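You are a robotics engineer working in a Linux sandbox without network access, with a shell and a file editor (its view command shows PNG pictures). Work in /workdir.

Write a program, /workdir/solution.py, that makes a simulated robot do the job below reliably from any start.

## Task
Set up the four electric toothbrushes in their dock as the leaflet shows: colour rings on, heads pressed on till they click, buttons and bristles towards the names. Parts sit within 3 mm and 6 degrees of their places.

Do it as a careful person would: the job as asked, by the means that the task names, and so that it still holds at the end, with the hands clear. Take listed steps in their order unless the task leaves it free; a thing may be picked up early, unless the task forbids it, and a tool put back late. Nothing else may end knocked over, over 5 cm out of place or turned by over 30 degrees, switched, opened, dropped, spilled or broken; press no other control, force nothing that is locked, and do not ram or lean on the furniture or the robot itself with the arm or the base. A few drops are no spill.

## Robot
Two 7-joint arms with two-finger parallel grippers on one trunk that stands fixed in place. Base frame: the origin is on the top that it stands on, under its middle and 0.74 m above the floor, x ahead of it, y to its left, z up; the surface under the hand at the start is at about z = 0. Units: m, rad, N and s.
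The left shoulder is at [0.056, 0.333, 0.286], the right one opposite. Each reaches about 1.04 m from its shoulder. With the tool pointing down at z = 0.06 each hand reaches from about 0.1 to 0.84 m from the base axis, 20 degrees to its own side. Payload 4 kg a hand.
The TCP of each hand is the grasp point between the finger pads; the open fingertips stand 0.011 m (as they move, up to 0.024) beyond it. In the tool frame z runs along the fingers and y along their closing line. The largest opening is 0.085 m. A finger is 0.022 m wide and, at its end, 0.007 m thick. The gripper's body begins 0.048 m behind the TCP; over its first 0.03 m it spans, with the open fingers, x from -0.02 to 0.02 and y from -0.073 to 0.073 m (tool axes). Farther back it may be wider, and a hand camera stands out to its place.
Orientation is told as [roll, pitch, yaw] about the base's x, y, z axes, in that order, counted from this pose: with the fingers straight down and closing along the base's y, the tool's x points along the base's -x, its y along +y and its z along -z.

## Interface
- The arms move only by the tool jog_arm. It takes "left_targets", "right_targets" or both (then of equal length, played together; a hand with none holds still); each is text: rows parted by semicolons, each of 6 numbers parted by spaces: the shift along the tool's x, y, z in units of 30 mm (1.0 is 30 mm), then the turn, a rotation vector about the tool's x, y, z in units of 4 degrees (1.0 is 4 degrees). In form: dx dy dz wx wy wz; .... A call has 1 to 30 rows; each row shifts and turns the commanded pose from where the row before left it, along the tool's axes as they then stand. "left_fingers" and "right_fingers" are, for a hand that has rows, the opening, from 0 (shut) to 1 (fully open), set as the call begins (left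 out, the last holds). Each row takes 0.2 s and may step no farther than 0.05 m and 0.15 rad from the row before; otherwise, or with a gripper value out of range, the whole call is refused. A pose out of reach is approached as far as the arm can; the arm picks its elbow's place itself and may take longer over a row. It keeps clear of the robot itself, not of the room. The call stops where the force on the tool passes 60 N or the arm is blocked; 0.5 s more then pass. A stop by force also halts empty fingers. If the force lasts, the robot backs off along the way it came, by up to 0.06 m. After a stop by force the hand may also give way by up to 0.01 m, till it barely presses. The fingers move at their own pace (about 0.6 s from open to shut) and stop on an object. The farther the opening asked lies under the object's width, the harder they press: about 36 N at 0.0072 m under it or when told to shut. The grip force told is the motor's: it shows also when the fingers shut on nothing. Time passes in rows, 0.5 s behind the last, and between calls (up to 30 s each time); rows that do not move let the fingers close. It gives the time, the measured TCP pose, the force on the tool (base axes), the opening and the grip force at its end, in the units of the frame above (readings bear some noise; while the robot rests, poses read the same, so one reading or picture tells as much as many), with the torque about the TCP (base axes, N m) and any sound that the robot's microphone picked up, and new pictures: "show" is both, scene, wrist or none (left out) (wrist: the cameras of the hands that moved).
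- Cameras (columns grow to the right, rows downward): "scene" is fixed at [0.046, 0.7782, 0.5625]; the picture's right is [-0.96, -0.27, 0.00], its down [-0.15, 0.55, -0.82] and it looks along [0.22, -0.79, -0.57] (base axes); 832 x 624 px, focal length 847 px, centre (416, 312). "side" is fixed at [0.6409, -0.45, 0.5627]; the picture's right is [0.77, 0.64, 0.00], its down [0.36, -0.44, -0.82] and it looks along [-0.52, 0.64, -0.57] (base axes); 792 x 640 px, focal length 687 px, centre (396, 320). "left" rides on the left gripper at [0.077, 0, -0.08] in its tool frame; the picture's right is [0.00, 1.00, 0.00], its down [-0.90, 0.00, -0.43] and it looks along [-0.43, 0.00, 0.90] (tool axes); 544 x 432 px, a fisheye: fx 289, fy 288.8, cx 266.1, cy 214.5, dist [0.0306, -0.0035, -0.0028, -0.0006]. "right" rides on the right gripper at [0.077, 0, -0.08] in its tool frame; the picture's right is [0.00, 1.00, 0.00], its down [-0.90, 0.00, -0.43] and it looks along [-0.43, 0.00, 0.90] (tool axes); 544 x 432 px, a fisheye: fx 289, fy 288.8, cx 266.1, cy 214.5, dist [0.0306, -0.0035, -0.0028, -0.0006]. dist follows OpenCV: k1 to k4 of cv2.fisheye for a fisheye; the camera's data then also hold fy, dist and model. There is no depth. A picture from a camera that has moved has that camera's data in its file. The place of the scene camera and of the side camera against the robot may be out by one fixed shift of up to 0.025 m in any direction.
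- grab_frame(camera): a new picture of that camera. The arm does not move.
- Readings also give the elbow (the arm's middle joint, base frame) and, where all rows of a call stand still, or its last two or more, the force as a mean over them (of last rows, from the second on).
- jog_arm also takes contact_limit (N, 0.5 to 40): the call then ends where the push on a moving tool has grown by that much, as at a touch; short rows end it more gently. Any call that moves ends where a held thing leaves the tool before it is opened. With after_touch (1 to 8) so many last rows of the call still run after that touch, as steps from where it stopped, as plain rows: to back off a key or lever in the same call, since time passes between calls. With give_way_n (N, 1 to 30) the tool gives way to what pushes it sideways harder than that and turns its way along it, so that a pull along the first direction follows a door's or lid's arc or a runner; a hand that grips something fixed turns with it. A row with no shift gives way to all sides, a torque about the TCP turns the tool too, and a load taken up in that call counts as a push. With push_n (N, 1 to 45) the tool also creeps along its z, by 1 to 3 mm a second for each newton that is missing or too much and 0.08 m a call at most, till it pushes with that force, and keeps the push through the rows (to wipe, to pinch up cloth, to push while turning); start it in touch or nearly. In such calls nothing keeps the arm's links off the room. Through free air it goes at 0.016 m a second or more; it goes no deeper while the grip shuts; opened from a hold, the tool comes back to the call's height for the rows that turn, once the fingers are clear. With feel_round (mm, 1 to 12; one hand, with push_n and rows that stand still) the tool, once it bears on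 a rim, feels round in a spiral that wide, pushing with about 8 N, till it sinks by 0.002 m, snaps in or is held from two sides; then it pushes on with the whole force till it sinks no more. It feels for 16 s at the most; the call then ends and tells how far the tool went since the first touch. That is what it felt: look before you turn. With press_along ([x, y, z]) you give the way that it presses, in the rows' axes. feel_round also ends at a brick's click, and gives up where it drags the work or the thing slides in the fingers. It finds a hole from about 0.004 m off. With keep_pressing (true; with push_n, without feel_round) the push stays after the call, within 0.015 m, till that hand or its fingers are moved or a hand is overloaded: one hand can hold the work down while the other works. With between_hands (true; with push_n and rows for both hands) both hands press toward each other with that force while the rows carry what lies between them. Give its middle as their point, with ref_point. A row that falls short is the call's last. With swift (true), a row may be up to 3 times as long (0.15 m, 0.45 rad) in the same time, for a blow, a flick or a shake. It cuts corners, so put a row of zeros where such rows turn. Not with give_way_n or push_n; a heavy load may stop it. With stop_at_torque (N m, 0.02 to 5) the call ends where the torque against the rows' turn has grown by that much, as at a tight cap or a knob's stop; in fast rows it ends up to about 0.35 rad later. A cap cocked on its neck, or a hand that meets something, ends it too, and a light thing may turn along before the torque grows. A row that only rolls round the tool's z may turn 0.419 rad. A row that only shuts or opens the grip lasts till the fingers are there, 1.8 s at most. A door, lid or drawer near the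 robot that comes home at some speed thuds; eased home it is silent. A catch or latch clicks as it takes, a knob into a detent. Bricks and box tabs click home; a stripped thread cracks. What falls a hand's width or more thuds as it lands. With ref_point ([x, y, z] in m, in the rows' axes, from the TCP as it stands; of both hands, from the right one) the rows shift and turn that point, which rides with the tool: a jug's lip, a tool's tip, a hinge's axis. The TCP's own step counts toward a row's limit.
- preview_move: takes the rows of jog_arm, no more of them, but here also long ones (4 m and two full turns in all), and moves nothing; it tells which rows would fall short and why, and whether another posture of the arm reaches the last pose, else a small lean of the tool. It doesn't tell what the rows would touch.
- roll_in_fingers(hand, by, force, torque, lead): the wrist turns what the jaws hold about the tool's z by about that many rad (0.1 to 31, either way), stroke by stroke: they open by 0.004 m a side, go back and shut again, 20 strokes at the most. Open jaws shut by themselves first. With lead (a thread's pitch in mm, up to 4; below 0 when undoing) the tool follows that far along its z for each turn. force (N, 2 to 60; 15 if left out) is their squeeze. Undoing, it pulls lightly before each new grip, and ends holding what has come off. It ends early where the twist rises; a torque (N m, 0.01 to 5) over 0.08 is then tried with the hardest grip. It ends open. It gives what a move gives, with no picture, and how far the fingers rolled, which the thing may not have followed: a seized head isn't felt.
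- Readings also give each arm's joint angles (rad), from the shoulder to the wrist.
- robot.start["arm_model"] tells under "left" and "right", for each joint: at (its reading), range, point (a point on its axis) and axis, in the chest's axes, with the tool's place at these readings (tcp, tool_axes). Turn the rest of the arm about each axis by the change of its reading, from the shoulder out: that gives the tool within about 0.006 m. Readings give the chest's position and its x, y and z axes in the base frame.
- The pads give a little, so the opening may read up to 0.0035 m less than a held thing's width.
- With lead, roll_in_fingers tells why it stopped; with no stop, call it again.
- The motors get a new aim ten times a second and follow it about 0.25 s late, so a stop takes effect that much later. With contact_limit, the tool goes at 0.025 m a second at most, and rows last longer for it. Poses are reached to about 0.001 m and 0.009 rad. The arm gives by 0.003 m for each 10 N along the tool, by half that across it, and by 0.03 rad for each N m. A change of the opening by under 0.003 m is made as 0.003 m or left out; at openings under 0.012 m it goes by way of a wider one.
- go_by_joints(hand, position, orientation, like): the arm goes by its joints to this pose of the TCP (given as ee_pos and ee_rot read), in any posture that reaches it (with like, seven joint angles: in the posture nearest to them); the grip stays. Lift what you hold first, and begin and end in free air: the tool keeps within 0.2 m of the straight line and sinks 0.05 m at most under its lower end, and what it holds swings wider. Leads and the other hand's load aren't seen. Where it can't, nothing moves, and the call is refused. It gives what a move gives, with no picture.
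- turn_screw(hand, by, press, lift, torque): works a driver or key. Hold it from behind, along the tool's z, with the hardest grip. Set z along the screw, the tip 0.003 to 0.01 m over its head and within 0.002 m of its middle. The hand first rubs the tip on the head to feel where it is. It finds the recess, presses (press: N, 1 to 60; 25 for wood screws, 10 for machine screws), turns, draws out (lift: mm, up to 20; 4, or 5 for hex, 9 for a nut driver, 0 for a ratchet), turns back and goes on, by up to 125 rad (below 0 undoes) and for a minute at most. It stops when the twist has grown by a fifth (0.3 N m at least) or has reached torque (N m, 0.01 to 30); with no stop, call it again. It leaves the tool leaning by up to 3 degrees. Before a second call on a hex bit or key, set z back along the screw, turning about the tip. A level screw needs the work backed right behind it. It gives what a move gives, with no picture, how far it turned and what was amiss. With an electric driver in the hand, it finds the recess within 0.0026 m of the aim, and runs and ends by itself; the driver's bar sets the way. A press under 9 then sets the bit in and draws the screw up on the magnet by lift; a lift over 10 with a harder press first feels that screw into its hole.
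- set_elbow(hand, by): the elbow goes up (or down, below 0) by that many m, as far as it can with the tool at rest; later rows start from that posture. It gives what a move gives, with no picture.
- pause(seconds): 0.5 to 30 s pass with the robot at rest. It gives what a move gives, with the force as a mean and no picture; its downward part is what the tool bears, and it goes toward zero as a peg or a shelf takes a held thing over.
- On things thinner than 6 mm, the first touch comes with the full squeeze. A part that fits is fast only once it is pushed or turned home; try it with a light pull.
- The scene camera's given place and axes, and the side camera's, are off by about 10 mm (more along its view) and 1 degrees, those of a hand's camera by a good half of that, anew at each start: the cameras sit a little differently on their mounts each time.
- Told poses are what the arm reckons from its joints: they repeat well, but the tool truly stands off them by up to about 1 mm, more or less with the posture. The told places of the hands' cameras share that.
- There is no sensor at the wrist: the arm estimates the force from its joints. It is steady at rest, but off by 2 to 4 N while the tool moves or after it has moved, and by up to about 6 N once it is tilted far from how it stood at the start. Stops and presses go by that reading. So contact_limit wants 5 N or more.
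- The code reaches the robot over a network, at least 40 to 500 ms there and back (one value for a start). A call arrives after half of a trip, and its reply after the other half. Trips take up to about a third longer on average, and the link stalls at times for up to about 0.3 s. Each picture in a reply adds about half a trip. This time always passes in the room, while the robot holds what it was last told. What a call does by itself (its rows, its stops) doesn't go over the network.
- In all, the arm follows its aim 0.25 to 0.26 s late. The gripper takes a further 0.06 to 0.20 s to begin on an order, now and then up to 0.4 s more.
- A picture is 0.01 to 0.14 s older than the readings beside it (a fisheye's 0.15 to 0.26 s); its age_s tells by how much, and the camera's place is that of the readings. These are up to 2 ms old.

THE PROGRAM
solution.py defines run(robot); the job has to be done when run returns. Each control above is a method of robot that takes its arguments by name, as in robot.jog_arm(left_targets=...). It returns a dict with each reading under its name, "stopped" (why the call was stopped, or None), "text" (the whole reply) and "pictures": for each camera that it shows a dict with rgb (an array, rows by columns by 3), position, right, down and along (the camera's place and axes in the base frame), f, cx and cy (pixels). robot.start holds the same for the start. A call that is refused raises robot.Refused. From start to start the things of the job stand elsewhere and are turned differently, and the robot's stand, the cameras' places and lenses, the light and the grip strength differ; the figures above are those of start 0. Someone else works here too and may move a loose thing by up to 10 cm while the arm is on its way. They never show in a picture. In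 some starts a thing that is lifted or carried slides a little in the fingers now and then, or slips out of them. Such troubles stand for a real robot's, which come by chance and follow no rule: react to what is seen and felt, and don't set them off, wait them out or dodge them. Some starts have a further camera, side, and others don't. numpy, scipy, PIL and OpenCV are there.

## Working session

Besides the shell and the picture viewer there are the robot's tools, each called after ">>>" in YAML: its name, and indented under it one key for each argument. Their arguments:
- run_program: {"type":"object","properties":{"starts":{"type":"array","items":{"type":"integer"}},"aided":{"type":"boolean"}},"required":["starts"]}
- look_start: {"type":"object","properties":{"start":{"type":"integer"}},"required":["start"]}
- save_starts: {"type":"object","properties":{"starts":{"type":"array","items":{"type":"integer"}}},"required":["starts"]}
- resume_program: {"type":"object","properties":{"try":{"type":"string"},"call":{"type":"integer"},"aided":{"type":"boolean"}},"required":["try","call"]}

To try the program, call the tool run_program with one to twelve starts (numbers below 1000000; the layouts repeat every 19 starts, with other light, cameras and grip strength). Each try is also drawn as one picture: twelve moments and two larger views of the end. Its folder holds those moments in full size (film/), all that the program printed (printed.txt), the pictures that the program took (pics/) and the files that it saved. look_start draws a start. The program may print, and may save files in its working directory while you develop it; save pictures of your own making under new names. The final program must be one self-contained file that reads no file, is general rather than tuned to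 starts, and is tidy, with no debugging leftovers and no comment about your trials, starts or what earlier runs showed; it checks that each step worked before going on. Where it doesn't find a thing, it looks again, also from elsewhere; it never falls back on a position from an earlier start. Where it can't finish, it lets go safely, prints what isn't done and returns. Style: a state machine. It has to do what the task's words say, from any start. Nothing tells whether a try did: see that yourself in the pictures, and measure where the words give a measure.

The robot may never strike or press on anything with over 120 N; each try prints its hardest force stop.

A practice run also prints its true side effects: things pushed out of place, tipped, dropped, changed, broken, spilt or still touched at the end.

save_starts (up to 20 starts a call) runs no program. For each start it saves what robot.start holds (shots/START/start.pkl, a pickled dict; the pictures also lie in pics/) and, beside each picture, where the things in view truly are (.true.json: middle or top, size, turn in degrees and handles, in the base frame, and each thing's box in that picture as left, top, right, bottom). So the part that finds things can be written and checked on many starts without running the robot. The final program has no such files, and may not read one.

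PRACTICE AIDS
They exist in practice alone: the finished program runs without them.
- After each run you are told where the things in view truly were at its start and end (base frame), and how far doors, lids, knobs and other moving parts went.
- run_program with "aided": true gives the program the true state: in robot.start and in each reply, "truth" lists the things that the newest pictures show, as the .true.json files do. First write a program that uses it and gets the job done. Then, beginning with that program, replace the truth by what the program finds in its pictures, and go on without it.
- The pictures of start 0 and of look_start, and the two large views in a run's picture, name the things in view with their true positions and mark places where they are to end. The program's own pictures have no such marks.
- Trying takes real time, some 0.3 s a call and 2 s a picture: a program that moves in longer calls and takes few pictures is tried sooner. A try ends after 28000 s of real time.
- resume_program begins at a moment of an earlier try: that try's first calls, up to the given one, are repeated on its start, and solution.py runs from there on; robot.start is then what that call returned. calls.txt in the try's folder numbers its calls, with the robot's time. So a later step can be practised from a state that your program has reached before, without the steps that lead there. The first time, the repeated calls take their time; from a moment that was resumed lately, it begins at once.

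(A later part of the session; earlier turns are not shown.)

```bash
cd /workdir; sed -n 1,340p src/h*.py
```

```text
# ---------------------------------------------------------------- the scene

LEANS = 0.17 * circle(12)
MOST_TRIES = 20


def camera_mast():
    mast = Space()
    mast.add_capsule((0, 0, 0.09), (-0.17, 0, 0.8), 0.018)
    mast.add_capsule((0, 0, 0.01), (0, 0, 0.02), 0.045)
    mast.add_box((-0.0175, 0, 0.075), np.eye(3), (0.0925, 0.03, 0.025))
    return mast


class Scene:
    """What is known of the table and the things on it."""

    def __init__(self, hands):
        self.hands = hands
        self.parts = [kind(slot) for kind in (Handle, Ring, Head) for slot in range(4)]
        self.held, self.ignored = None, []
        self.setbacks = 0
        self.dock = self.holder = self.table = None
        self.screens = camera_mast()
        self.room = Space()
        self.room.add_box((0.6, 0, 0), np.eye(3), (0.45, 1, 0.27))
        self.room.add_box((0.9, 0, 0), np.eye(3), (0.33, 1, 0.55))

    # ---- solid things

    def slabs(self, lowered=0.004):
        """The dock and the holder, a little lower than they are, so that the fingertips may come down to them."""
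        space = Space()
        if self.dock:
            space.add_box(*self.dock, (*DOCK_HALF, DOCK_TOP - lowered))
            space.add_box(*self.holder, (*HOLDER_HALF, HOLDER_TOP - lowered))
            for socket in SOCKETS:
                for half in ((0.018, 0.007), (0.007, 0.018), (0.014, 0.014)):
                    space.add_box(*compose(self.dock, (socket, np.eye(3))), (*half, RIM_TOP - DOCK_TOP))
            for peg in compose(self.holder, (PEGS, np.eye(3)))[0]:
                space.add_capsule(peg, peg + 0.014 * UP, 0.003)
        return space

    def others(self, *but):
        """The parts that stand about, but for the given ones."""
        return self.cover(self.held, *self.ignored, *but)

    def cover(self, *but):
        """The parts, held or not, that may hide the given ones."""
        return Space(*(part.solid(part.pose) for part in self.parts if not part.lost and part not in but))

    def without(self, handles):
        """The scene as it would be with those handles gone."""
        scene = copy.copy(self)
        scene.ignored = [part for handle in handles for part in (handle, *self.riders(handle))]
        return scene

    def obstacles(self, hand, *but, resting=True):
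        """All that the hand has to keep clear of, with the other arm at rest or as it stands.

        A lost part that has not been searched for may have fallen into its seat. The hands do not go behind the mast.
        """
        space = Space(self.screens, self.room, self.slabs(), self.others(*but))
        space.add_box((-0.6, 0, 0), np.eye(3), (0.45, 0.15, 1.5))
        for part in self.parts:
            if part.lost and not part.missed and self.dock and (not part.seat or self.seated(self.parts[part.slot])):
                seat = compose(self.dock, (SOCKETS[part.slot] + (part.seat + max(part.perches)) * UP, np.eye(3)))
                space = Space(space, part.solid(seat))
        other, = (each for each in self.hands if each is not hand)
        for start, end, radius in other.chain.links(other.rest if resting and not other.resting else other.joints):
            space.add_capsule(start, end, radius + 0.02 * (start[2] > 0.1))
        return space

    def columns(self):
        space = Space(self.screens)
        for hand in self.hands:
            space.add_capsule(*hand.chain.links(hand.rest)[0])
        return space

    # ---- taking in pictures

    def take(self, hand):
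        """The hand's newest picture, with a note of what stood in its way."""
        view = hand.view
        view.arms = Space()
        for each in self.hands:
            for link in each.chain.links(each.joints)[:4 if each is hand else 6]:
                view.arms.add_capsule(*link)
        view.screen(Space(view.arms, self.screens))
        return view

    def chart(self, views):
        """Finds the furniture, and how the cameras sit on the hands; tells whether all was found."""
        for hand in self.hands:
            sight_fingers([view for view in views if view.hand is hand])
        dock = find_dock(views, None, calibrating=True)
        leaflet, holder = find_leaflet(views, None), dock and find_holder(views, None, dock)
        if not (dock and leaflet and holder):
            return False
        self.dock, self.holder = dock, holder
        slope = np.array([0, LEAFLET_DEPTH, LEAFLET_TOP])
        tilt = turn((math.atan2(LEAFLET_TOP, LEAFLET_DEPTH), 0, 0))
        self.screens = camera_mast()
        self.screens.add_box(*compose(leaflet, (slope / 2 - 0.004 * tilt[:, 2], tilt)),
                             (LEAFLET_HALF, length(slope) / 2, 0.004))
        self.screens.add_box(*compose(leaflet, (-0.1 * FRONT, np.eye(3))), (LEAFLET_HALF, 0.1, 0.004))
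        for view in views:
            view.screen(Space(view.arms, self.screens))
        self._chart_room(views, leaflet)
        return True

    def _chart_room(self, views, leaflet):
        """Notes the table, the wall behind it, and whatever else covers much of it, which is taken to be tall."""
        share, count = top_view(views, "table", 0.0)
        bare = largest_patch((share * count > 0.8) & (share > 0.3))
        way, far = find_wall(bare, leaflet)
        across, behind, _ = np.moveaxis((CELLS - leaflet[0]) @ leaflet[1], -1, 0)
        tall = ~bare & (CELLS @ way > far - 0.35) & (Space(self.columns(), self.slabs()).distance(CELLS) > 0.06)
        tall &= (np.abs(across) > LEAFLET_HALF + 0.12) | (behind > 0.3)
        tall = cv2.morphologyEx(tall.astype(np.uint8), cv2.MORPH_OPEN, disc(0.035)) > 0
        gap = ndimage.distance_transform_edt(~tall) * CELL - 0.025
        reach = np.min([length(CELLS - hand.chain.foot) for hand in self.hands], 0)
        self.table = hull_of(bare) & (CELLS @ way < far - 0.02) & ~tall & (reach < 0.8)
        self.room = Space()
        self.room.fields = [lambda points: far - 0.01 - points @ way,
                            lambda points: np.maximum(gap[cell_of(points)], points[:, 2] - 0.55)]

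    def ground(self, points):
        """The height of the table, the holder, the dock or a socket's rim under each point."""
        height = np.zeros(points.shape[:-1])
        blocks = [(self.holder, HOLDER_HALF, 0.018, HOLDER_TOP), (self.dock, DOCK_HALF, 0.027, DOCK_TOP)]
        blocks += [(compose(self.dock, (socket, np.eye(3))), (0.0186, 0.0186), 0.0186, RIM_TOP) for socket in SOCKETS]
        for (position, axes), half, corner, top in blocks:
            beyond = np.abs((points - position) @ axes[:, :2]) - half + corner
            height[length(np.maximum(beyond, 0)) < corner] = top
        return height

    def laid(self, part, middles, yaws):
        """The poses in which the part lies on its two highest supports, with its middle over each point."""
        ways = about_z(yaws)[..., 0]
        steps = np.append(np.linspace(-1, -0.1, 6) * part.balance, np.linspace(0.1, 1, 6) * (part.span - part.balance))
        bulk = np.array(part.bulk)
        radii = np.interp(steps + part.balance, bulk[:, :2].ravel(), np.repeat(bulk[:, 2], 2))
        lift = self.ground(middles[:, None] + steps[:, None] * ways[:, None]) + radii
        behind, ahead = grid(np.arange(6), np.arange(6, 12)).T
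        slope = (lift[:, ahead] - lift[:, behind]) / (steps[ahead] - steps[behind])
        height = lift[:, behind] - slope * steps[behind]
        best = np.arange(len(ways)), (height - 1e-3 * np.abs(slope)).argmax(1)
        axes = frame_along(unit(ways + np.outer(slope[best].clip(-0.5, 0.5), UP)))
        return np.column_stack([middles[:, :2], height[best]]) - part.balance * axes[..., 2], axes

    def spots(self, views):
        """The places on the table, the dock and the holder where something may be."""
        share, count = top_view(views, "table", 0.0)
        odd = cv2.dilate(((share < 0.55) & (count > 0)).astype(np.uint8), disc(0.005)) > 0
        spots = CELLS[odd & self.table]
        spots = spots[np.minimum(self.columns().distance(spots), self.columns().distance(spots + 0.04 * UP)) > 0.005]
        return spots + np.outer(self.ground(spots), UP)

    def locate(self, part, views, spots):
        """Looks for a lost part in the seats made for it, on the table, on the dock and on the holder.

        Tells how sure the find is, from 0 to 1.
        """
        last, fallen = part.pose, part.pose is not None or part.tries > 1
        seen = [view.past(self.cover(part, self.parts[part.slot])) for view in views]
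        found = [(0, None)]
        for odds, poses in self._seats(part, fallen):
            found += [(odds * sureness, pose) for sureness, pose in self._candidates(part, seen, *poses, alone=False)]
        for odds, seen, poses in self._haunts(part, views, spots, fallen):
            if max(sureness for sureness, _ in found) > (0.6 if fallen else 0.45):
                break
            found += [(odds * sureness, pose) for sureness, pose in self._candidates(part, seen, *poses)]
        sureness, pose = max(found, key=lambda candidate: candidate[0])
        if sureness > 0.12:
            part.settle(pose)
            part.views, part.missed = views[-3:], False
        else:
            part.pose, part.lost = last, True
        return sureness

    def _seats(self, part, fallen):
        """The odds and the poses of the part on a peg, in a socket or on its handle, where it may also lean."""
        handle = self.parts[part.slot]
        if isinstance(part, Head):
            yield 1.0, every(compose(self.holder, (PEGS, np.eye(3)))[0], self.holder[1] @ about_z([0, math.pi]))
        if fallen and (part is handle or not handle.lost):
            places, axes = compose(self.dock, (SOCKETS, np.eye(3))) if part is handle else compose(
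                handle.pose, (on_axis(*part.perches) + part.seat * UP, np.eye(3)))
            stances = axes @ about_z(part.rolls)
            yield 1.0, every(places, stances)
            yield 0.75 if part is handle else 1.0, every(places, np.concatenate(turn(LEANS)[:, None] @ stances))

    def _haunts(self, part, views, spots, fallen):
        """Where else the part may be: the odds, the pictures as they count there, and the poses."""
        dots = Space()
        for dot in compose(self.dock, (DOTS, np.eye(3)))[0]:
            dots.add_capsule(dot, dot + 0.001 * UP, 0.005)
        on_table, on_slab, lying = part.odds
        for odds, level, cover in ((on_table, spots[:, 2] == 0, self.slabs(0.001)), (on_slab, spots[:, 2] > 0, dots)):
            seen = [view.past(Space(self.cover(part), cover)) for view in views]
            yield odds, seen, every(spots[level], about_z(part.rolls))
        if fallen:
            seen = [view.past(Space(self.cover(part), dots, self.slabs(0.008))) for view in views]
            positions, axes = self.laid(part, *every(spots, np.radians(np.arange(0, 180, 10))))
            colours, table = part.lying_probes
            ends = positions[:, None] + table[[0, 2], :3] @ inverse(axes)
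            like = sum(likeness(view.tints(ends), colours[0]) * view.sees(ends) for view in seen).max(1)
            yield lying, seen, (positions[like > 0.4], axes[like > 0.4])

    def _candidates(self, part, views, positions, axes, alone=True):
        """The likeliest of the poses, refined, each with how sure it is (0 to 1)."""
        def score(positions, axes):
            total, shown = part.resemblance(views, positions, axes, upright, alone=alone)
            return total / (shown + 0.15 * len(views) + 0.1)

        if not len(positions):
            return []
        upright, middles = axes[0, 2, 2] > 0.9, positions + part.balance * axes[..., 2]
        trust = 0.6 ** sum(length(middles - place) < 0.03 for place in part.doubted) * np.ones(len(middles))
        scores = trust * np.concatenate([score(positions[i:i + 5000], axes[i:i + 5000])
                                         for i in range(0, len(positions), 5000)])
        nearby = grid(*[np.arange(-2, 3) * CELL / 4] * 2, [0.0]) * alone
        found = []
        while len(found) < 6 and scores.max() > max([0.08] + [1.2 * sureness for sureness, _ in found]):
            best = scores.argmax()
            finer = score(positions[best] + nearby, axes[best])
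            part.settle((positions[best] + nearby[finer > 0.95 * finer.max()].mean(0), axes[best]))
            fit = self.fit(part, views, 0.006)
            found.append((trust[best] * finer.max() * fit.support * part.likelihood(views, fit.pose), fit.pose))
            scores[length((middles - middles[best])[:, :2]) < 0.025] = 0
        return found

    def fit(self, part, views, doubt):
        """The part's pose where it rests, as the pictures' edges tell it."""
        reach = np.clip(250 * doubt / min(length(view.place - part.middle) for view in views), 2, 10)
        cover = Space(self.cover(part), self.columns())
        if not part.upright:
            return self._fit_lying(part, views, doubt, reach, cover)
        if isinstance(part, Head) and part.pose[0][2] > SHOULDER:
            return self._fit_perched(part, views, reach, cover)
        lean = 0.003 if part.plumb else 0.05
        spread = doubt, doubt, 0.0005, lean, lean, part.roll_doubt
        fits = []
        for shift in (0 * UP, *(doubt * circle(6))):
            pose = part.pose[0] + shift, part.pose[1]
            fits.append(Fit(part.outline, pose, views, spread, reach, cover, pivot=part.middle + shift))
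            if fits[0].support > 0.55:
                break
        return max(fits, key=lambda fit: fit.strength * (1.15 if fit is fits[0] else 1))

    def _fit_perched(self, head, views, reach, cover):
        """Tries a head that is on its shaft leaning every way."""
        position = np.append(self.goal(head)[0][:2], head.pose[0][2])
        leans = turn(np.concatenate([[0 * UP], 0.07 * circle(6), 0.15 * circle(12)]))
        spread = 0.0007, 0.0007, 0.002, 0.03, 0.03, head.roll_doubt
        return max((Fit(head.outline, (position, axes), views, spread, min(reach, 4), cover)
                    for axes in (head.pose[1], *leans @ about_z(yaw_of(head.pose[1])))), key=head.merit)

    def _fit_lying(self, part, views, doubt, reach, cover):
        """Tries a lying part slid along and rolled, and either way round unless it is well known.

        Pictures from several sides may also tell that it leans on something other than the dock or the holder.
        """
        def attempt(pose, rise):
            spread = doubt, rise, doubt, rise / part.balance, 0.03 + 0.4 * doubt / part.balance, part.roll_doubt
            return Fit(part.outline, pose, views, spread, reach, cover, frame_along(pose[1][:, 2]),
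                       pose[0] + part.balance * pose[1][:, 2])

        way = part.pose[1][:, 2]
        slides, flips = grid(np.array([0, -0.08, 0.08]) * part.span, [0, math.pi] if doubt > 0.003 else [0]).T
        positions, frames = self.laid(part, part.middle + np.outer(slides, way), math.atan2(way[1], way[0]) + flips)
        rises = 0.001 + 0.15 * np.abs(positions[:, 2] + part.balance * frames[:, 2, 2] - part.radius)
        best = max((attempt((position, axes @ about_z(roll)), rise)
                    for position, axes, rise in zip(positions, frames, rises) for roll in part.rolls[::3]),
                   key=part.merit)
        if len(views) > 1:
            free = max((attempt(pose, 0.008) for pose in (part.pose, best.pose)), key=part.merit)
            if part.merit(free) > 1.2 * part.merit(best) and part.lowest(free.pose) > -0.002:
                return free
        return best

    def measure(self, part, view, doubt=0.006, stays=False):
        """Refines the part's pose, or with stays only its turn; tells whether the picture bore the part out.

        The answer is None where the picture shows too little of it, or too pale edges, to tell.
        """
        views = [view] if part.upright else part.views[-2:] + [view]
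        fit = self.fit(part, views, doubt)
        newest = fit.agrees[len(fit.agrees) - len(fit.edges[-1].points):]
        if newest.sum() < max(20, 0.35 * len(newest)):
            pale = isinstance(part, Head) and part.upright and self._colours(part, view) > 0.6
            return False if len(newest) > 40 and not pale else None
        part.views = views
        if not stays:
            part.pose = fit.pose
        if isinstance(part, Handle) and part.upright:
            part.read_front(view, fit.pose[0], self.cover(part))
        elif isinstance(part, Head) and part.upright:
            part.roll_doubt = max(fit.doubt[5], 0.06)
        return True

    def measure_dock(self, view):
        """Refines the dock's pose on one picture, or finds it anew; the answer is like that of measure."""
        fit = Fit(lambda eye: np.concatenate([dock_outline(eye), dock_body_outline(eye)]), self.dock, [view],
                  (0.004, 0.004, 0.0003, 0.001, 0.001, 0.02), 5, self.cover())
        dock = fit.pose if fit.support > 0.35 and fit.count > 20 else find_dock([view], self.cover())
        self._move_dock(dock or self.dock)
        return True if dock else False if fit.shown > 90 else None

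    def _move_dock(self, dock):
        """Notes the dock's new pose; what is seated in it goes along."""
        motion = compose(dock, undo(self.dock))
        for part in [part for part in self.parts if self.seated(part) and part is not self.held]:
            part.pose = compose(motion, part.pose)
        self.dock = dock

    def measure_seated(self, handle, view):
        """Refines where a handle stands within the little play that its socket leaves it."""
        socket = self.goal(handle)[0]
        handle.pose = Fit(handle_outline, (socket, about_z(yaw_of(handle.pose[1]))), [view],
                          (0.0007, 0.0007, 0.0003, 0.002, 0.002, 1e-4), 2.5, self.cover(handle)).pose

    def follow_slabs(self, views):
        """Finds the dock and the holder anew if the pictures show that they are not where they were."""
        if self._gone(dock_outline, self.dock, views):
            self._move_dock(find_dock(views, self.cover()) or self.dock)
        if self._gone(holder_outline, self.holder, views):
            holder = find_holder(views, self.cover(), self.dock)
            if holder and length(holder[0] - self.holder[0]) < 0.15:
                self.holder = holder

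    def follow_handles(self):
        """A head that has clicked, and the ring under it, are wherever their handle is."""
        for top in self.parts[4:]:
            handle, _, head = self.parts[top.slot::4]
            if head.home and not handle.lost:
                top.settle(compose(handle.pose, (top.seat * UP, np.eye(3))))
```

```bash
cd /workdir; sed -n 341,660p src/h*.py
```

```text
    def _gone(self, outline, pose, views):
        fit = Fit(outline, pose, views, FLAT, 3, self.cover())
        return fit.support < 0.35 and fit.shown > 30

    def observe(self, view):
        """Marks the parts as lost that the picture should show but does not; tells whether all are there."""
        for ring in self.parts[4:8]:
            ring.home = ring.home or self.seated(ring) and self._colours(ring, view) > 0.3
        loose = [part for part in self.parts if not (part.lost or part is self.held or self.captive(part))]
        missing = [part for part in loose if self._absent(part, view)]
        for part in missing:
            part.lost = True
        return not missing

    def _colours(self, part, view):
        """How well the colours at the part's place match its own, from 0 to 1; NaN where that is not in plain view."""
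        cover = self.cover(part, self.parts[part.slot]) if self.seated(part) else self.cover(part)
        positions = part.pose[0] + grid([-0.003, 0, 0.003], [-0.003, 0, 0.003], [0])
        total, shown = part.resemblance([view], positions, part.pose[1], part.upright, cover, alone=False)
        return (total / shown).max() if shown.min() > 0.7 else math.nan

    def _absent(self, part, view):
        """Whether the part's place is in plain view without its colours; glare may bleach those, so edges count too.

        A handle is there if its ring or its head is.
        """
        if length(part.pose[0] - view.place) > 0.45:
            return False
        if isinstance(part, Handle) and self.seated(part):
            if any(self.seated(top) and self._colours(top, view) > 0.4 for top in self.parts[part.slot + 4::4]):
                return False
            if self._askew(part, view):
                return True
        faded = self._colours(part, view) < 0.12
        return faded and (isinstance(part, Ring) or self.fit(part, [view], 0.006).support < 0.5)

    def _askew(self, handle, view):
        """Whether a handle that is taken to stand plumb in its socket is seen to lean in it."""
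        def fit(lean):
            spread = (0.001,) * 3 + (0.003 + length(lean) / 4,) * 2 + (1e-4,)
            return Fit(handle_outline, (handle.pose[0], turn(lean) @ handle.pose[1]), [view], spread, 5, cover)

        cover = Space(self.cover(*self.parts[handle.slot::4]), self.columns())
        plumb = fit(0 * UP)
        if plumb.support > 0.45 or plumb.shown < 60:
            return False
        best = max(map(fit, LEANS), key=lambda each: each.strength)
        return best.support > 0.45 and best.strength > 1.5 * plumb.strength and best.pose[1][2, 2] < 0.995

    # ---- goals

    def whim(self, shape):
        """Random costs that grow with the setbacks since the last progress, so that no failed plan is kept to."""
        return min(self.setbacks, 3) * RANDOM.uniform(size=shape)

    def goal(self, part):
        """Where the part belongs: rings and heads go by their handle as it stands."""
        socket = compose(self.dock, (SOCKETS[part.slot], np.eye(3)))
        if not part.seat:
            return socket
        handle = self.parts[part.slot].pose or socket
        top = handle[0] + part.seat * handle[1][:, 2]
        return np.append(top[:2], socket[0][2] + part.seat), socket[1]

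    def seated(self, part):
        if part.lost or not part.plumb:
            return False
        miss = part.pose[0] - self.goal(part)[0]
        return length(miss[:2]) < 0.009 and abs(miss[2]) < part.snug

    def captive(self, part):
        """Whether the part cannot leave its handle: the head has clicked, or the ring is home and its handle seated."""
        handle, _, head = self.parts[part.slot::4]
        return part is not handle and (head.home or part.home and self.seated(part) and self.seated(handle))

    def riders(self, part):
        """The parts that sit on a handle, wherever it is."""
        shaft = part.capsules(part.pose)[-1][:2]
        tops = [top for top in self.parts[part.slot + 4::4] if not (part.seat or top.lost)]
        return [top for top in tops if self.captive(top) or from_segment(top.pose[0], *shaft) < 0.009]

    def twist(self, part):
        return abs(wrap(yaw_of(part.pose[1]) - yaw_of(self.dock[1]))) if part.twists.any() else 0.0

    def done(self, part):
        if not self.seated(part):
            return False
        if isinstance(part, Handle):
            square = not part.worth_a_look and part.yaw_doubt < 1 and self.twist(part) < math.radians(3)
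            return square or self.seated(self.parts[4 + part.slot]) and not part.moved_laden
        return isinstance(part, Ring) or part.home

    def undone(self):
        return [part for part in self.parts if not self.done(part)]

    def due(self):
        """The parts whose turn it is: all handles first, then all rings, then all heads.

        A part that has been tried too often is left out, and so is what would go on top of it.
        """
        undone = self.undone()
        left = [top for part in undone if part.tries >= MOST_TRIES for top in self.parts[self.parts.index(part)::4]]
        open_ = [part for part in undone if part not in left]
        return [part for part in open_ if type(part) is type(open_[0])]

    def blocked(self, part):
        """Whether another part is in the way down to the part's goal."""
        others = self.others(*self.parts[part.slot::4])
        column = self.goal(part)[0] + on_axis(*np.arange(0.005, 0.2, 0.005))
        return bool(others.capsules) and others.distance(column).min() < part.radius

    def strays(self):
        """The parts that are on the dock but not in their seats."""
        loose = [part for part in self.parts if not (part.lost or self.seated(part) or self.captive(part))]
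        return [part for part in loose if part.pose[0][2] < SHOULDER / 2
                and self.ground(np.array(part.capsules(part.pose)[0][:2])).max() >= DOCK_TOP]

    def free_spot(self):
        """A clear place on the table, handy for both arms."""
        spots = CELLS[self.table][::5]
        clear = Space(self.columns(), self.room, self.slabs(), self.others()).distance(spots + 0.05 * UP)
        cost = length(spots - WORKPLACE) - 5 * np.minimum(clear, 0.12) + 0.03 * self.whim(len(spots))
        return spots[cost.argmin()], np.eye(3)

    def blind(self, tools, target, *but):
        """Whether the camera of a hand at each of the tool poses fails to see the target."""
        eyes, axes = compose(tools, (CAMERA_PLACE, CAMERA_AXES))
        across, down, ahead = np.moveaxis(apply(inverse(axes), target - eyes), -1, 0)
        hidden = Space(self.columns(), self.others(*but)).hides(target, eyes.reshape(-1, 3)).reshape(down.shape)
        return hidden | (np.abs(down + 0.1 * ahead) > 0.7 * ahead) | (np.abs(across) > ahead)


# ---------------------------------------------------------------- planning

class Station:
    """Tool poses at which a hand is to work: for each its cost, its way up, and the posture at the top of that.

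    The way up is plumb, or else along one of the slants.
    """

    def __init__(self, hand, poses, wanted, foot, space, spheres, slants=()):
        self.cost, self.lift = np.full(wanted.shape, np.inf), np.zeros(wanted.shape + (3,))
        self.top = np.zeros(wanted.shape + (7,))
        rises = {max(CRUISE - foot, LEAST_RISE): 0}
        rises.setdefault(LEAST_RISE, 2)
        for rise, extra in rises.items():
            for way in (UP, *slants):
                open_ = np.argwhere(wanted & (self.cost > extra + 3))
                cost, top = hand.chain.stations(*(each[tuple(open_.T)] for each in poses), rise * way, space, spheres)
                cost += extra + 0.5 * (way is not UP)
                better = cost < self.cost[tuple(open_.T)]
                index = tuple(open_[better].T)
                self.cost[index], self.top[index], self.lift[index] = cost[better], top[better], rise * way


class Reach:
    """The ways for a hand to come down on a part; a grip is the tool's pose in the part's frame."""

    leeway = 0.0

    def __init__(self, scene, hand, part, opening, grips, costs):
        self.hand, self.part, self.opening, self.grips = hand, part, opening, grips
        self.origin, self.lying = part.pose, not part.upright
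        self.tools, self.spheres = compose(part.pose, grips), hand_spheres(opening, self.leeway)
        overhung = part.middle[2] < 0.02 and camera_mast().distance(part.middle + 0.06 * UP) < 0.05
        self.station = Station(hand, self.tools, np.isfinite(costs), part.pose[0][2], scene.obstacles(hand, part),
                               self.spheres, WAYS_UP[1:] if overhung else ())
        self.costs = costs + self.station.cost + 2 * scene.blind(raised(self.tools, 0.05), part.middle, part)
        self.costs += hand.resting + scene.whim(costs.shape)

    def adopt(self, costs):
        """Decides on the cheapest of the grips."""
        best = np.unravel_index(costs.argmin(), costs.shape)
        self.cost, self.grip = costs[best], (self.grips[0][best], self.grips[1][best])
        self.top, self.lift = self.station.top[best], self.station.lift[best]
        return best

    def pick(self, height=0.0):
        """The tool's pose at the part as it is now seen, or that high on the way up from there.

        How a lying part is rolled makes no difference, nor which way round a ring stands on its edge.
        """
        position, axes = self.part.pose
        if isinstance(self.part, Ring) and axes[:, 2] @ self.origin[1][:, 2] < 0:
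            position, axes = position + RING_HEIGHT * axes[:, 2], axes @ about_y(math.pi)
        axes = axes @ about_z(-self.lying * yaw_of(self.origin[1].T @ axes))
        return compose((position + height * self.lift / self.lift[2], axes), self.grip)


class Transfer(Reach):
    """The best way for a hand to take a part and bring it to its goal, turned by one of the allowed twists.

    A lying head is only stood up on the table, from where it can be taken squarely. A part that is taken out of its
    seat has to go back at least twice as square as it was.
    """

    def __init__(self, scene, hand, part, anyhow=False):
        opening = part.opening if part.upright else max(part.opening, 0.032)
        super().__init__(scene, hand, part, opening, *part.grips(anyhow))
        self.aside, self.flat = self.lying and isinstance(part, Head), False
        self.goal = scene.free_spot() if self.aside else scene.goal(part)
        worse = scene.seated(part) and np.abs(wrap(YAWS)) > scene.twist(part) / 2
        self.twists = np.zeros(len(YAWS)) if self.lying or part.yaw_doubt > 1 else np.where(worse, np.inf, part.twists)
        self.roll = self.lying * math.atan2(part.pose[1][2, 1], part.pose[1][2, 0])
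        costs = self.costs
        if anyhow:
            self.set_aside(scene)
        else:
            handle, steps = scene.parts[part.slot], np.arange(len(YAWS))
            costs = costs[:, None] + self.twists[steps - steps[:, None]][..., None]
            tools = compose(self.end(0.0), self.grips)
            wanted = np.isfinite(costs).any(0) & (self.aside or not scene.blocked(part))
            place = Station(hand, tools, wanted, self.goal[0][2], scene.obstacles(hand, part, handle), self.spheres)
            costs = (costs + place.cost + 2 * scene.blind(raised(tools, 0.03), self.goal[0], part, handle)).min(1)
        self.adopt(costs)

    def set_aside(self, scene):
        """Makes the goal a free spot, where the part is to stand or lie as it did where it was taken."""
        self.aside, self.flat = True, self.lying
        self.goal, self.twists = scene.free_spot(), RANDOM.uniform(size=len(YAWS))

    def end(self, twist):
        """The part's pose at the goal."""
        pose = self.goal[0], self.goal[1] @ about_z(twist - self.roll)
        if not self.flat:
            return pose
        axes = self.origin[1]
        foot = -self.part.balance * axes[:, 2] * (1, 1, 0) - self.part.lowest((np.zeros(3), axes)) * UP
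        return compose(pose, (foot, axes))


class Removal(Transfer):
    """The best way for a hand to take a part anyhow and set it aside."""

    def __init__(self, scene, hand, part):
        super().__init__(scene, hand, part, anyhow=True)


class Sweeping(Reach):
    """The best way for a hand to push a low part into the open, with its shut fingers just over the ground.

    The hand goes by touch, so it may pass closer to things.
    """

    leeway = 0.0025

    def __init__(self, scene, hand, part):
        space = scene.obstacles(hand, part)
        starts, strokes, worth = self._strokes(scene, part, space)
        index = RANDOM.choice(np.append(np.flatnonzero(np.isfinite(worth)), 0), 15000)
        yaw, lean, spin = RANDOM.uniform(size=(3, len(index))) * [[2 * math.pi], [1.15], [2 * math.pi]]
        axes, strokes = tool_axes(yaw, lean) @ about_z(spin), strokes[index]
        positions = starts[index] + np.outer(np.abs(axes[:, 2, :2]) @ (0.011, 0.007), UP) - FINGERTIP * axes[..., 2]
        askew = np.abs(apply(inverse(axes), unit(strokes))[:, :2]).min(1)
        costs = worth[index] + 2.0 * lean + 2.0 * askew
        for share, solid in ((0, part.solid(part.pose)), (0, space), (1, space), (0.66, space), (0.33, space)):
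            open_ = np.isfinite(costs)
            room = solid.hand_room((positions + share * strokes)[open_], axes[open_], hand_spheres(0, self.leeway))
            costs[open_] += np.where(room > 0, 0, np.inf)
        costs[np.isfinite(costs).cumsum() > 600] = np.inf
        super().__init__(scene, hand, part, 0.0, compose(undo(part.pose), (positions, axes)), costs)
        self.stroke = strokes[self.adopt(self.costs)]

    @staticmethod
    def _strokes(scene, part, space):
        """Where the fingertips may start, how they go from there, and the cost of where that leaves the part."""
        heading, far = grid(YAWS, (0.025, 0.05, 0.08)).T
        along = scene.dock[1][:, 0] if part.upright else part.pose[1][:, 2]
        ways = about_z(heading + math.atan2(along[1], along[0]))[..., 0]
        behind = np.arange(0.015, 0.14, 0.003)
        clear = part.solid(part.pose).distance(part.middle - behind[:, None, None] * ways) > 0.018
        starts = part.middle - behind[clear.argmax(0), None] * ways
        starts[:, 2] = scene.ground(starts) + 0.004
        body, shifts = part.spheres(part.pose), np.linspace(0, far, 9)[..., None] * ways
        gaps = Space(space, scene.columns()).distance(body[:, :3] + shifts[..., None, :]) - body[:, 3] + 0.004
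        ends = part.middle + shifts[-1]
        free = (gaps > np.minimum(gaps[0], 0) - 0.003).all((0, 2)) & scene.table[cell_of(ends)]
        free &= gaps[-1].min(1) > np.minimum(gaps[0].min(1), 0.03) - 0.002
        free &= (starts[:, 2] < part.middle[2] + 0.002) & (part.span < 0.02 or not part.upright)
        cost = 2 * np.exp(-gaps[-1].min(1) / 0.03) + 8 * np.exp(-gaps[-1] / 0.04).mean(1) + 5 * length(ends - WORKPLACE)
        cost += 0 if part.upright else np.abs(np.sin(2 * heading))
        return starts, (far + 0.008)[:, None] * ways, np.where(free, cost, np.inf)


class Vantage:
    """The best posture for a hand's camera to see a point from; merit rates the eye's places from 0 to 1."""

    def __init__(self, scene, hand, target, merit, cover):
        self.hand = hand
        yaw, away, height, pitch = grid(YAWS, (0.11, 0.17, 0.23, 0.38), (0.33, 0.38, 0.46), (-0.3, 0, 0.3)).T
        axes = tool_axes(yaw, pitch)
        eyes = target * (1, 1, 0) - away[:, None] * about_z(yaw)[..., 0] + height[:, None] * UP
        cost, postures = hand.chain.stations(eyes - axes @ CAMERA_PLACE, axes, 0 * UP, scene.obstacles(hand),
                                             hand_spheres(OPEN))
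        askew = length(unit(target - eyes) - axes @ CAMERA_AXES[:, 2])
        cost += 8 * height + 4 * (away > 0.3) + 2 * (eyes[:, 0] < 0.05) + 6 * askew ** 2 - 7 * merit(eyes)
        cost += 8 * Space(cover, scene.columns()).hides(target, eyes)
        cost += 0.1 * np.abs(postures - hand.joints).sum(1) + hand.resting + 0.5 * scene.whim(cost.shape)
        self.cost, self.posture = cost.min(), postures[cost.argmin()]


class Tamping:
    """The best way for a hand to push on the top of a head with its shut fingers."""

    def __init__(self, scene, hand, head):
        self.hand, self.part = hand, head
        yaw, pitch = grid(YAWS, STEEP_PITCHES[:5] / 1.5).T
        axes = tool_axes(yaw, pitch)
        grips = HEAD_LENGTH * UP - FINGERTIP * axes[..., 2], axes
        station = Station(hand, compose(scene.goal(head), grips), np.full(len(yaw), True), CRUISE,
                          scene.obstacles(hand, head), hand_spheres(0))
        cost = station.cost + 8 * np.abs(pitch) + hand.resting + scene.whim(pitch.shape)
        best = cost.argmin()
        self.cost, self.top, self.grip = cost[best], station.top[best], (grips[0][best], axes[best])
```

```bash
cd /workdir; sed -n 1,290p src/i*.py
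```

```text
# ---------------------------------------------------------------- the job

State = Enum("State", "SURVEY CHOOSE SEARCH INSPECT CLEAR SWEEP GRASP CARRY INSERT PRESS RELEASE TAMP VERIFY "
                      "RECOVER FINISH END")

MOST_TROUBLES, MOST_LOOKS, MOST_SURVEYS = 60, 10, 14
TOUCH, HARDEST_PUSH = 7, 48
AIMS = 0.0016 * np.concatenate([[0 * UP], circle(6)[[0, 2, 4, 3, 5, 1]], 1.7 * circle(12)[1::2]])


def cheapest(plans):
    return min(plans, key=lambda plan: plan.cost)


class Job:
    """The state machine. Each state is the method of that name, which returns the next state.

    SURVEY -> CHOOSE -> GRASP -> CARRY -> INSERT (-> PRESS) -> RELEASE -> CHOOSE ... -> VERIFY -> FINISH.
    CHOOSE also sends for SEARCH (a part is missing), INSPECT (a handle's front is not known), SWEEP (a fallen part
    cannot be taken where it is), CLEAR (handles keep the hands from a part) and TAMP (a head has not clicked).
    Trouble in any state leads to RECOVER.
    """

    def __init__(self, robot):
        self.hands = [Hand(robot, side) for side in ("left", "right")]
        self.scene = Scene(self.hands)
        self.hand = self.hands[0]
        self.part = self.plan = self.trapped = None
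        self.grip = self.first_grip = None
        self.twist = self.first_width = 0.0
        self.views, self.riders = [], []
        self.surveys = self.troubles = self.put_offs = 0

    def run(self):
        state = State.SURVEY
        while state is not State.END:
            try:
                state = self.step(state)
            except Trouble as trouble:
                print(f"Trouble in {state.name}: {trouble}")
                self.troubles += 1
                self.scene.setbacks += 1
                state = State.RECOVER if self.troubles < MOST_TROUBLES else State.FINISH

    def step(self, state):
        return getattr(self, state.name.lower())()

    # ---- moves and looks that the states share

    def go(self, hand, posture):
        """Takes a hand to a posture, with the other arm out of the way."""
        for other in self.hands:
            if other is not hand and not other.resting:
                self.move(other, other.rest)
        self.move(hand, posture)

    def move(self, hand, posture):
        self.hand = hand
        spheres = hand_spheres(hand.opening)
        if self.scene.held:
            spheres = np.concatenate([spheres, self.part.spheres(self.grip)])
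        hand.travel(posture, self.scene.obstacles(hand, resting=False), spheres)

    def rise(self, height):
        """Draws the working hand up, at a slant if something hangs over it."""
        position, axes = self.hand.pose
        columns = position + np.linspace(0.2, 1, 8)[:, None, None] * height * WAYS_UP
        for space in (self.scene.screens, Space(self.scene.screens, self.scene.others(self.part))):
            room = space.hand_room(columns, axes, hand_spheres(self.hand.opening)).min(0)
            if room[0] > 0:
                break
        self.hand.glide((position + height * WAYS_UP[np.minimum(room, 0).argmax()], axes), step=0.015)

    def see(self, pose=None):
        """A new picture from the working hand, after it has gone to the pose."""
        if pose is None:
            self.hand.look()
        else:
            self.hand.glide(pose, look=True)
        view = self.scene.take(self.hand)
        if self.scene.held:
            self.check_held(view)
        return view

    def see_from_best(self, target, merit, *but):
        """A picture of the target from a place of merit that has not been tried since the last progress, if any."""
        tried = np.array([view.place for view in self.views] + [-UP])

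        def fresh_merit(eyes):
            return merit(eyes) - 0.7 * np.exp(-length(eyes[:, None] - tried).min(1) / 0.06)

        cover = self.scene.cover(*but)
        vantage = cheapest(Vantage(self.scene, hand, target, fresh_merit, cover) for hand in self.hands)
        if math.isinf(vantage.cost):
            return None
        self.go(vantage.hand, vantage.posture)
        self.hand.open_wide()
        self.views = self.views[1 - MOST_LOOKS:] + [self.see()]
        return self.views[-1]

    def all_there(self, view):
        """Tells whether the picture shows the parts where they were; if not, older pictures no longer count."""
        if self.scene.observe(view):
            return True
        self.views = [view]
        return False

    def holding(self):
        return self.hand.opening > 0.004

    def put_down(self):
        """Lowers what is held, if anything, till it touches, and lets it go there."""
        hand, part = self.hand, self.scene.held
        if part:
            hand.glide(raised(hand.pose, -0.005 - part.lowest(compose(hand.pose, self.grip))), step=0.005, touch=TOUCH)
            hand.fingers(self.plan.opening)
            part.pose, part.lost, self.scene.held = compose(hand.pose, self.grip), True, None
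            self.rise(LEAST_RISE)

    def check_held(self, view):
        """Makes sure that the part is still in the fingers, and measures how far it has slid or swung in them."""
        part = self.part
        if not self.holding():
            raise Trouble(f"the {part.name} has left the fingers")
        position, axes = compose(view.tool, self.first_grip)
        pads = view.tool[0] + (FINGERTIP - part.bite) * view.tool[1][:, 2]
        ahead = unit(np.cross(view.tool[1][:, 1], axes[:, 2]))
        frame = np.stack([ahead, np.cross(axes[:, 2], ahead), axes[:, 2]], -1)
        sags, play = part.looseness(self.first_width - self.hand.opening)
        spread = (0.001 if self.plan.lying else 0.0003, 0.001, 0.002, *(np.array(play) / 2 + 1e-4))
        sags = np.outer(sags, axes[:, 2])
        if self.plan.lying:
            sags = np.vstack([sags, 0.004 * axes @ self.plan.origin[1][2]])
        swings = [times * angle * axis for angle, axis in zip(play[:2], frame.T) if angle > 0.02
                  for times in (1, -1, 2, -2)]
        best = 0
        for sag in sags:
            for swing in [0 * UP] + swings:
                pose = pads + turn(swing) @ (position - sag - pads), turn(swing) @ axes
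                fit = Fit(part.outline, pose, [view], spread, 3, None, frame, pads)
                score = fit.strength * (fit.support > 0.3) / (1 + 20 * length(sag - sags[0]) + 2 * length(swing))
                if score > best:
                    best, self.grip = score, compose(undo(view.tool), fit.pose)
        part.pose = compose(view.tool, self.grip)

    # ---- states: finding things

    def survey(self):
        """Looks round with both hands from high up, and finds all things in those pictures."""
        if self.surveys == MOST_SURVEYS:
            return State.FINISH
        shift = (0, 0.15, -0.1, 0.08)[self.surveys % 4]
        self.surveys += 1
        views = []
        for hand in self.hands:
            if hand.pose[0][2] < 0.305:
                hand.glide(raised(hand.pose, 0.31 - hand.pose[0][2]))
            hand.open_wide()
        for hand in sorted(self.hands, key=lambda hand: hand.inward * hand.pose[0][1]):
            side = math.copysign(2.0, hand.joints[6] * hand.chain.signs[6])
            for swing, lean, spins in ((0.3, -0.3, (side, 0, -side)), (1.0, -0.15, (-side, 0, side))):
                for spin in spins:
                    swing_, lean_ = (swing + abs(shift)) * hand.inward, lean + shift
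                    posture = hand.chain.signs * (swing_, lean_, 0, 1.62, 0, 1.32 - lean_, spin)
                    if np.abs(posture - hand.joints)[:6].max() < 0.3:
                        views.append(self.see(hand.chain.forward(posture)[:2]))
                    else:
                        self.go(hand, posture)
                        views.append(self.see())
        if self.scene.dock:
            self.scene.follow_slabs(views)
        elif not self.scene.chart(views):
            print("The dock, the holder or the leaflet was not found; looking again.")
            return State.SURVEY
        spots = self.scene.spots(views)
        for part in self.scene.parts:
            if part.lost:
                self.scene.locate(part, views, spots)
        for handle in self.scene.parts[:4]:
            for view in views:
                if not handle.lost:
                    self.scene.measure(handle, view, 0.003, stays=True)
        return State.CHOOSE

    def search(self):
        """Looks for a missing part, nearest first to where it was last seen, till an aimed look bears out a find."""
        scene, part = self.scene, self.part
        part.tries += 1
        home = scene.holder[0] if isinstance(part, Head) else WORKPLACE
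        last, leeway = (home, 0.5) if part.pose is None else (part.pose[0] * (1, 1, 0), 0.25)
        promise = scene.table * np.exp(-length(CELLS - last) / leeway)
        ground = CELLS + (scene.ground(CELLS)[..., None] + 0.004) * UP
        suspect = None if part.pose is None else part.middle
        aims = []
        for _ in range(MOST_LOOKS):
            aims.append(CELLS.reshape(-1, 3)[promise.argmax()] + 0.04 * UP if suspect is None else suspect)
            promise *= 1 - 0.8 * np.exp(-length(CELLS - aims[-1] * (1, 1, 0)) / 0.1)
            part.lost, suspect = True, None
            view = self.see_from_best(aims[-1], lambda eyes: 0)
            if view is None:
                continue
            seen = view.past(Space(scene.cover(), scene.slabs(0))).sees(ground)
            promise *= 1 - 0.8 * seen * ramp(0.55 - length(ground - view.place), 0.2)
            self.all_there(view)
            scene.follow_slabs(self.views)
            sureness = scene.locate(part, self.views, scene.spots(self.views))
            if not part.lost and length(aims - part.middle).min() > 0.03:
                suspect = part.middle
            elif sureness > 0.35:
                break
        if not part.lost:
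            return State.CHOOSE
        part.missed, part.tries = True, part.tries + 4
        part.doubted.clear()
        self.views.clear()
        return State.SURVEY

    def inspect(self):
        """Looks at a handle from where its front is likeliest to be, and measures all handles in that picture."""
        scene, handle = self.scene, self.part
        odds = (YAWS == 0) if handle.yaw_doubt < 1 else np.exp(handle.votes / 10)
        fronts = apply(handle.pose[1] @ about_z(YAWS), FRONT)
        target = handle.pose[0] + 0.07 * UP

        def merit(eyes):
            facing = np.maximum(unit(eyes - target) @ fronts.T - 0.1, 0) @ odds / length(eyes - target)
            return facing / facing.max()

        handle.looks += 1
        view = self.see_from_best(target, merit, handle)
        if view is None:
            return State.CHOOSE
        self.all_there(view)
        if scene.seated(handle):
            scene.measure_dock(view)
        for each in scene.parts[:4]:
            if not each.lost:
                scene.measure(each, view, stays=each.plumb)
        return State.CHOOSE

    # ---- states: doing the work

    def choose(self):
        """Decides on the next step. A part that a search has not turned up is left till its turn has come."""
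        scene = self.scene
        scene.follow_handles()
        if self.trapped not in scene.undone() or self.trapped.tries >= MOST_TRIES:
            self.trapped = None
        due = [self.trapped] if self.trapped else scene.due()
        if not due:
            return State.FINISH if scene.undone() else State.VERIFY
        todo = [part for part in due if not part.lost]
        for self.part in scene.parts:
            if self.part.lost and (not self.part.missed or self.part in due and not todo):
                return State.SEARCH
        todo = [part for part in todo if not scene.seated(part)] or todo
        for self.part in todo:
            if isinstance(self.part, Head) and self.part.pressed and scene.seated(self.part):
                return State.TAMP
            if self.part.worth_a_look:
                return State.INSPECT
        strays = [part for part in scene.strays() if part.tries < MOST_TRIES]
        stubborn = [part for part in todo if self.trapped or not part.upright and scene.setbacks % 4 == 3]
        ready = [part for part in todo if self.trapped or not scene.blocked(part)]
        for parts, way in ((stubborn, Removal), ([] if self.trapped else todo, Transfer), (strays, Removal),
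                           (strays, Sweeping), (ready, Removal), (ready, Sweeping)):
            if self.adopt(parts, way):
                return State.SWEEP if way is Sweeping else State.GRASP
        self.part = (ready + strays + todo)[0]
        return State.CLEAR

    def adopt(self, parts, way):
        """Takes up a good plan of that kind for one of the parts; tells whether there is any."""
        plans = []
        for part in parts:
            if not plans or cheapest(plans).cost > 6.5:
                plans += [way(self.scene, hand, part) for hand in self.hands]
        if not plans or math.isinf(cheapest(plans).cost):
            return False
        self.plan = cheapest(plans)
        self.part = self.plan.part
        return True

    def clear(self):
        """Sets aside the nearest handle, if handles are all that keeps the hands from a part that was found twice.

        The part is then fetched out before the handles go back.
        """
```

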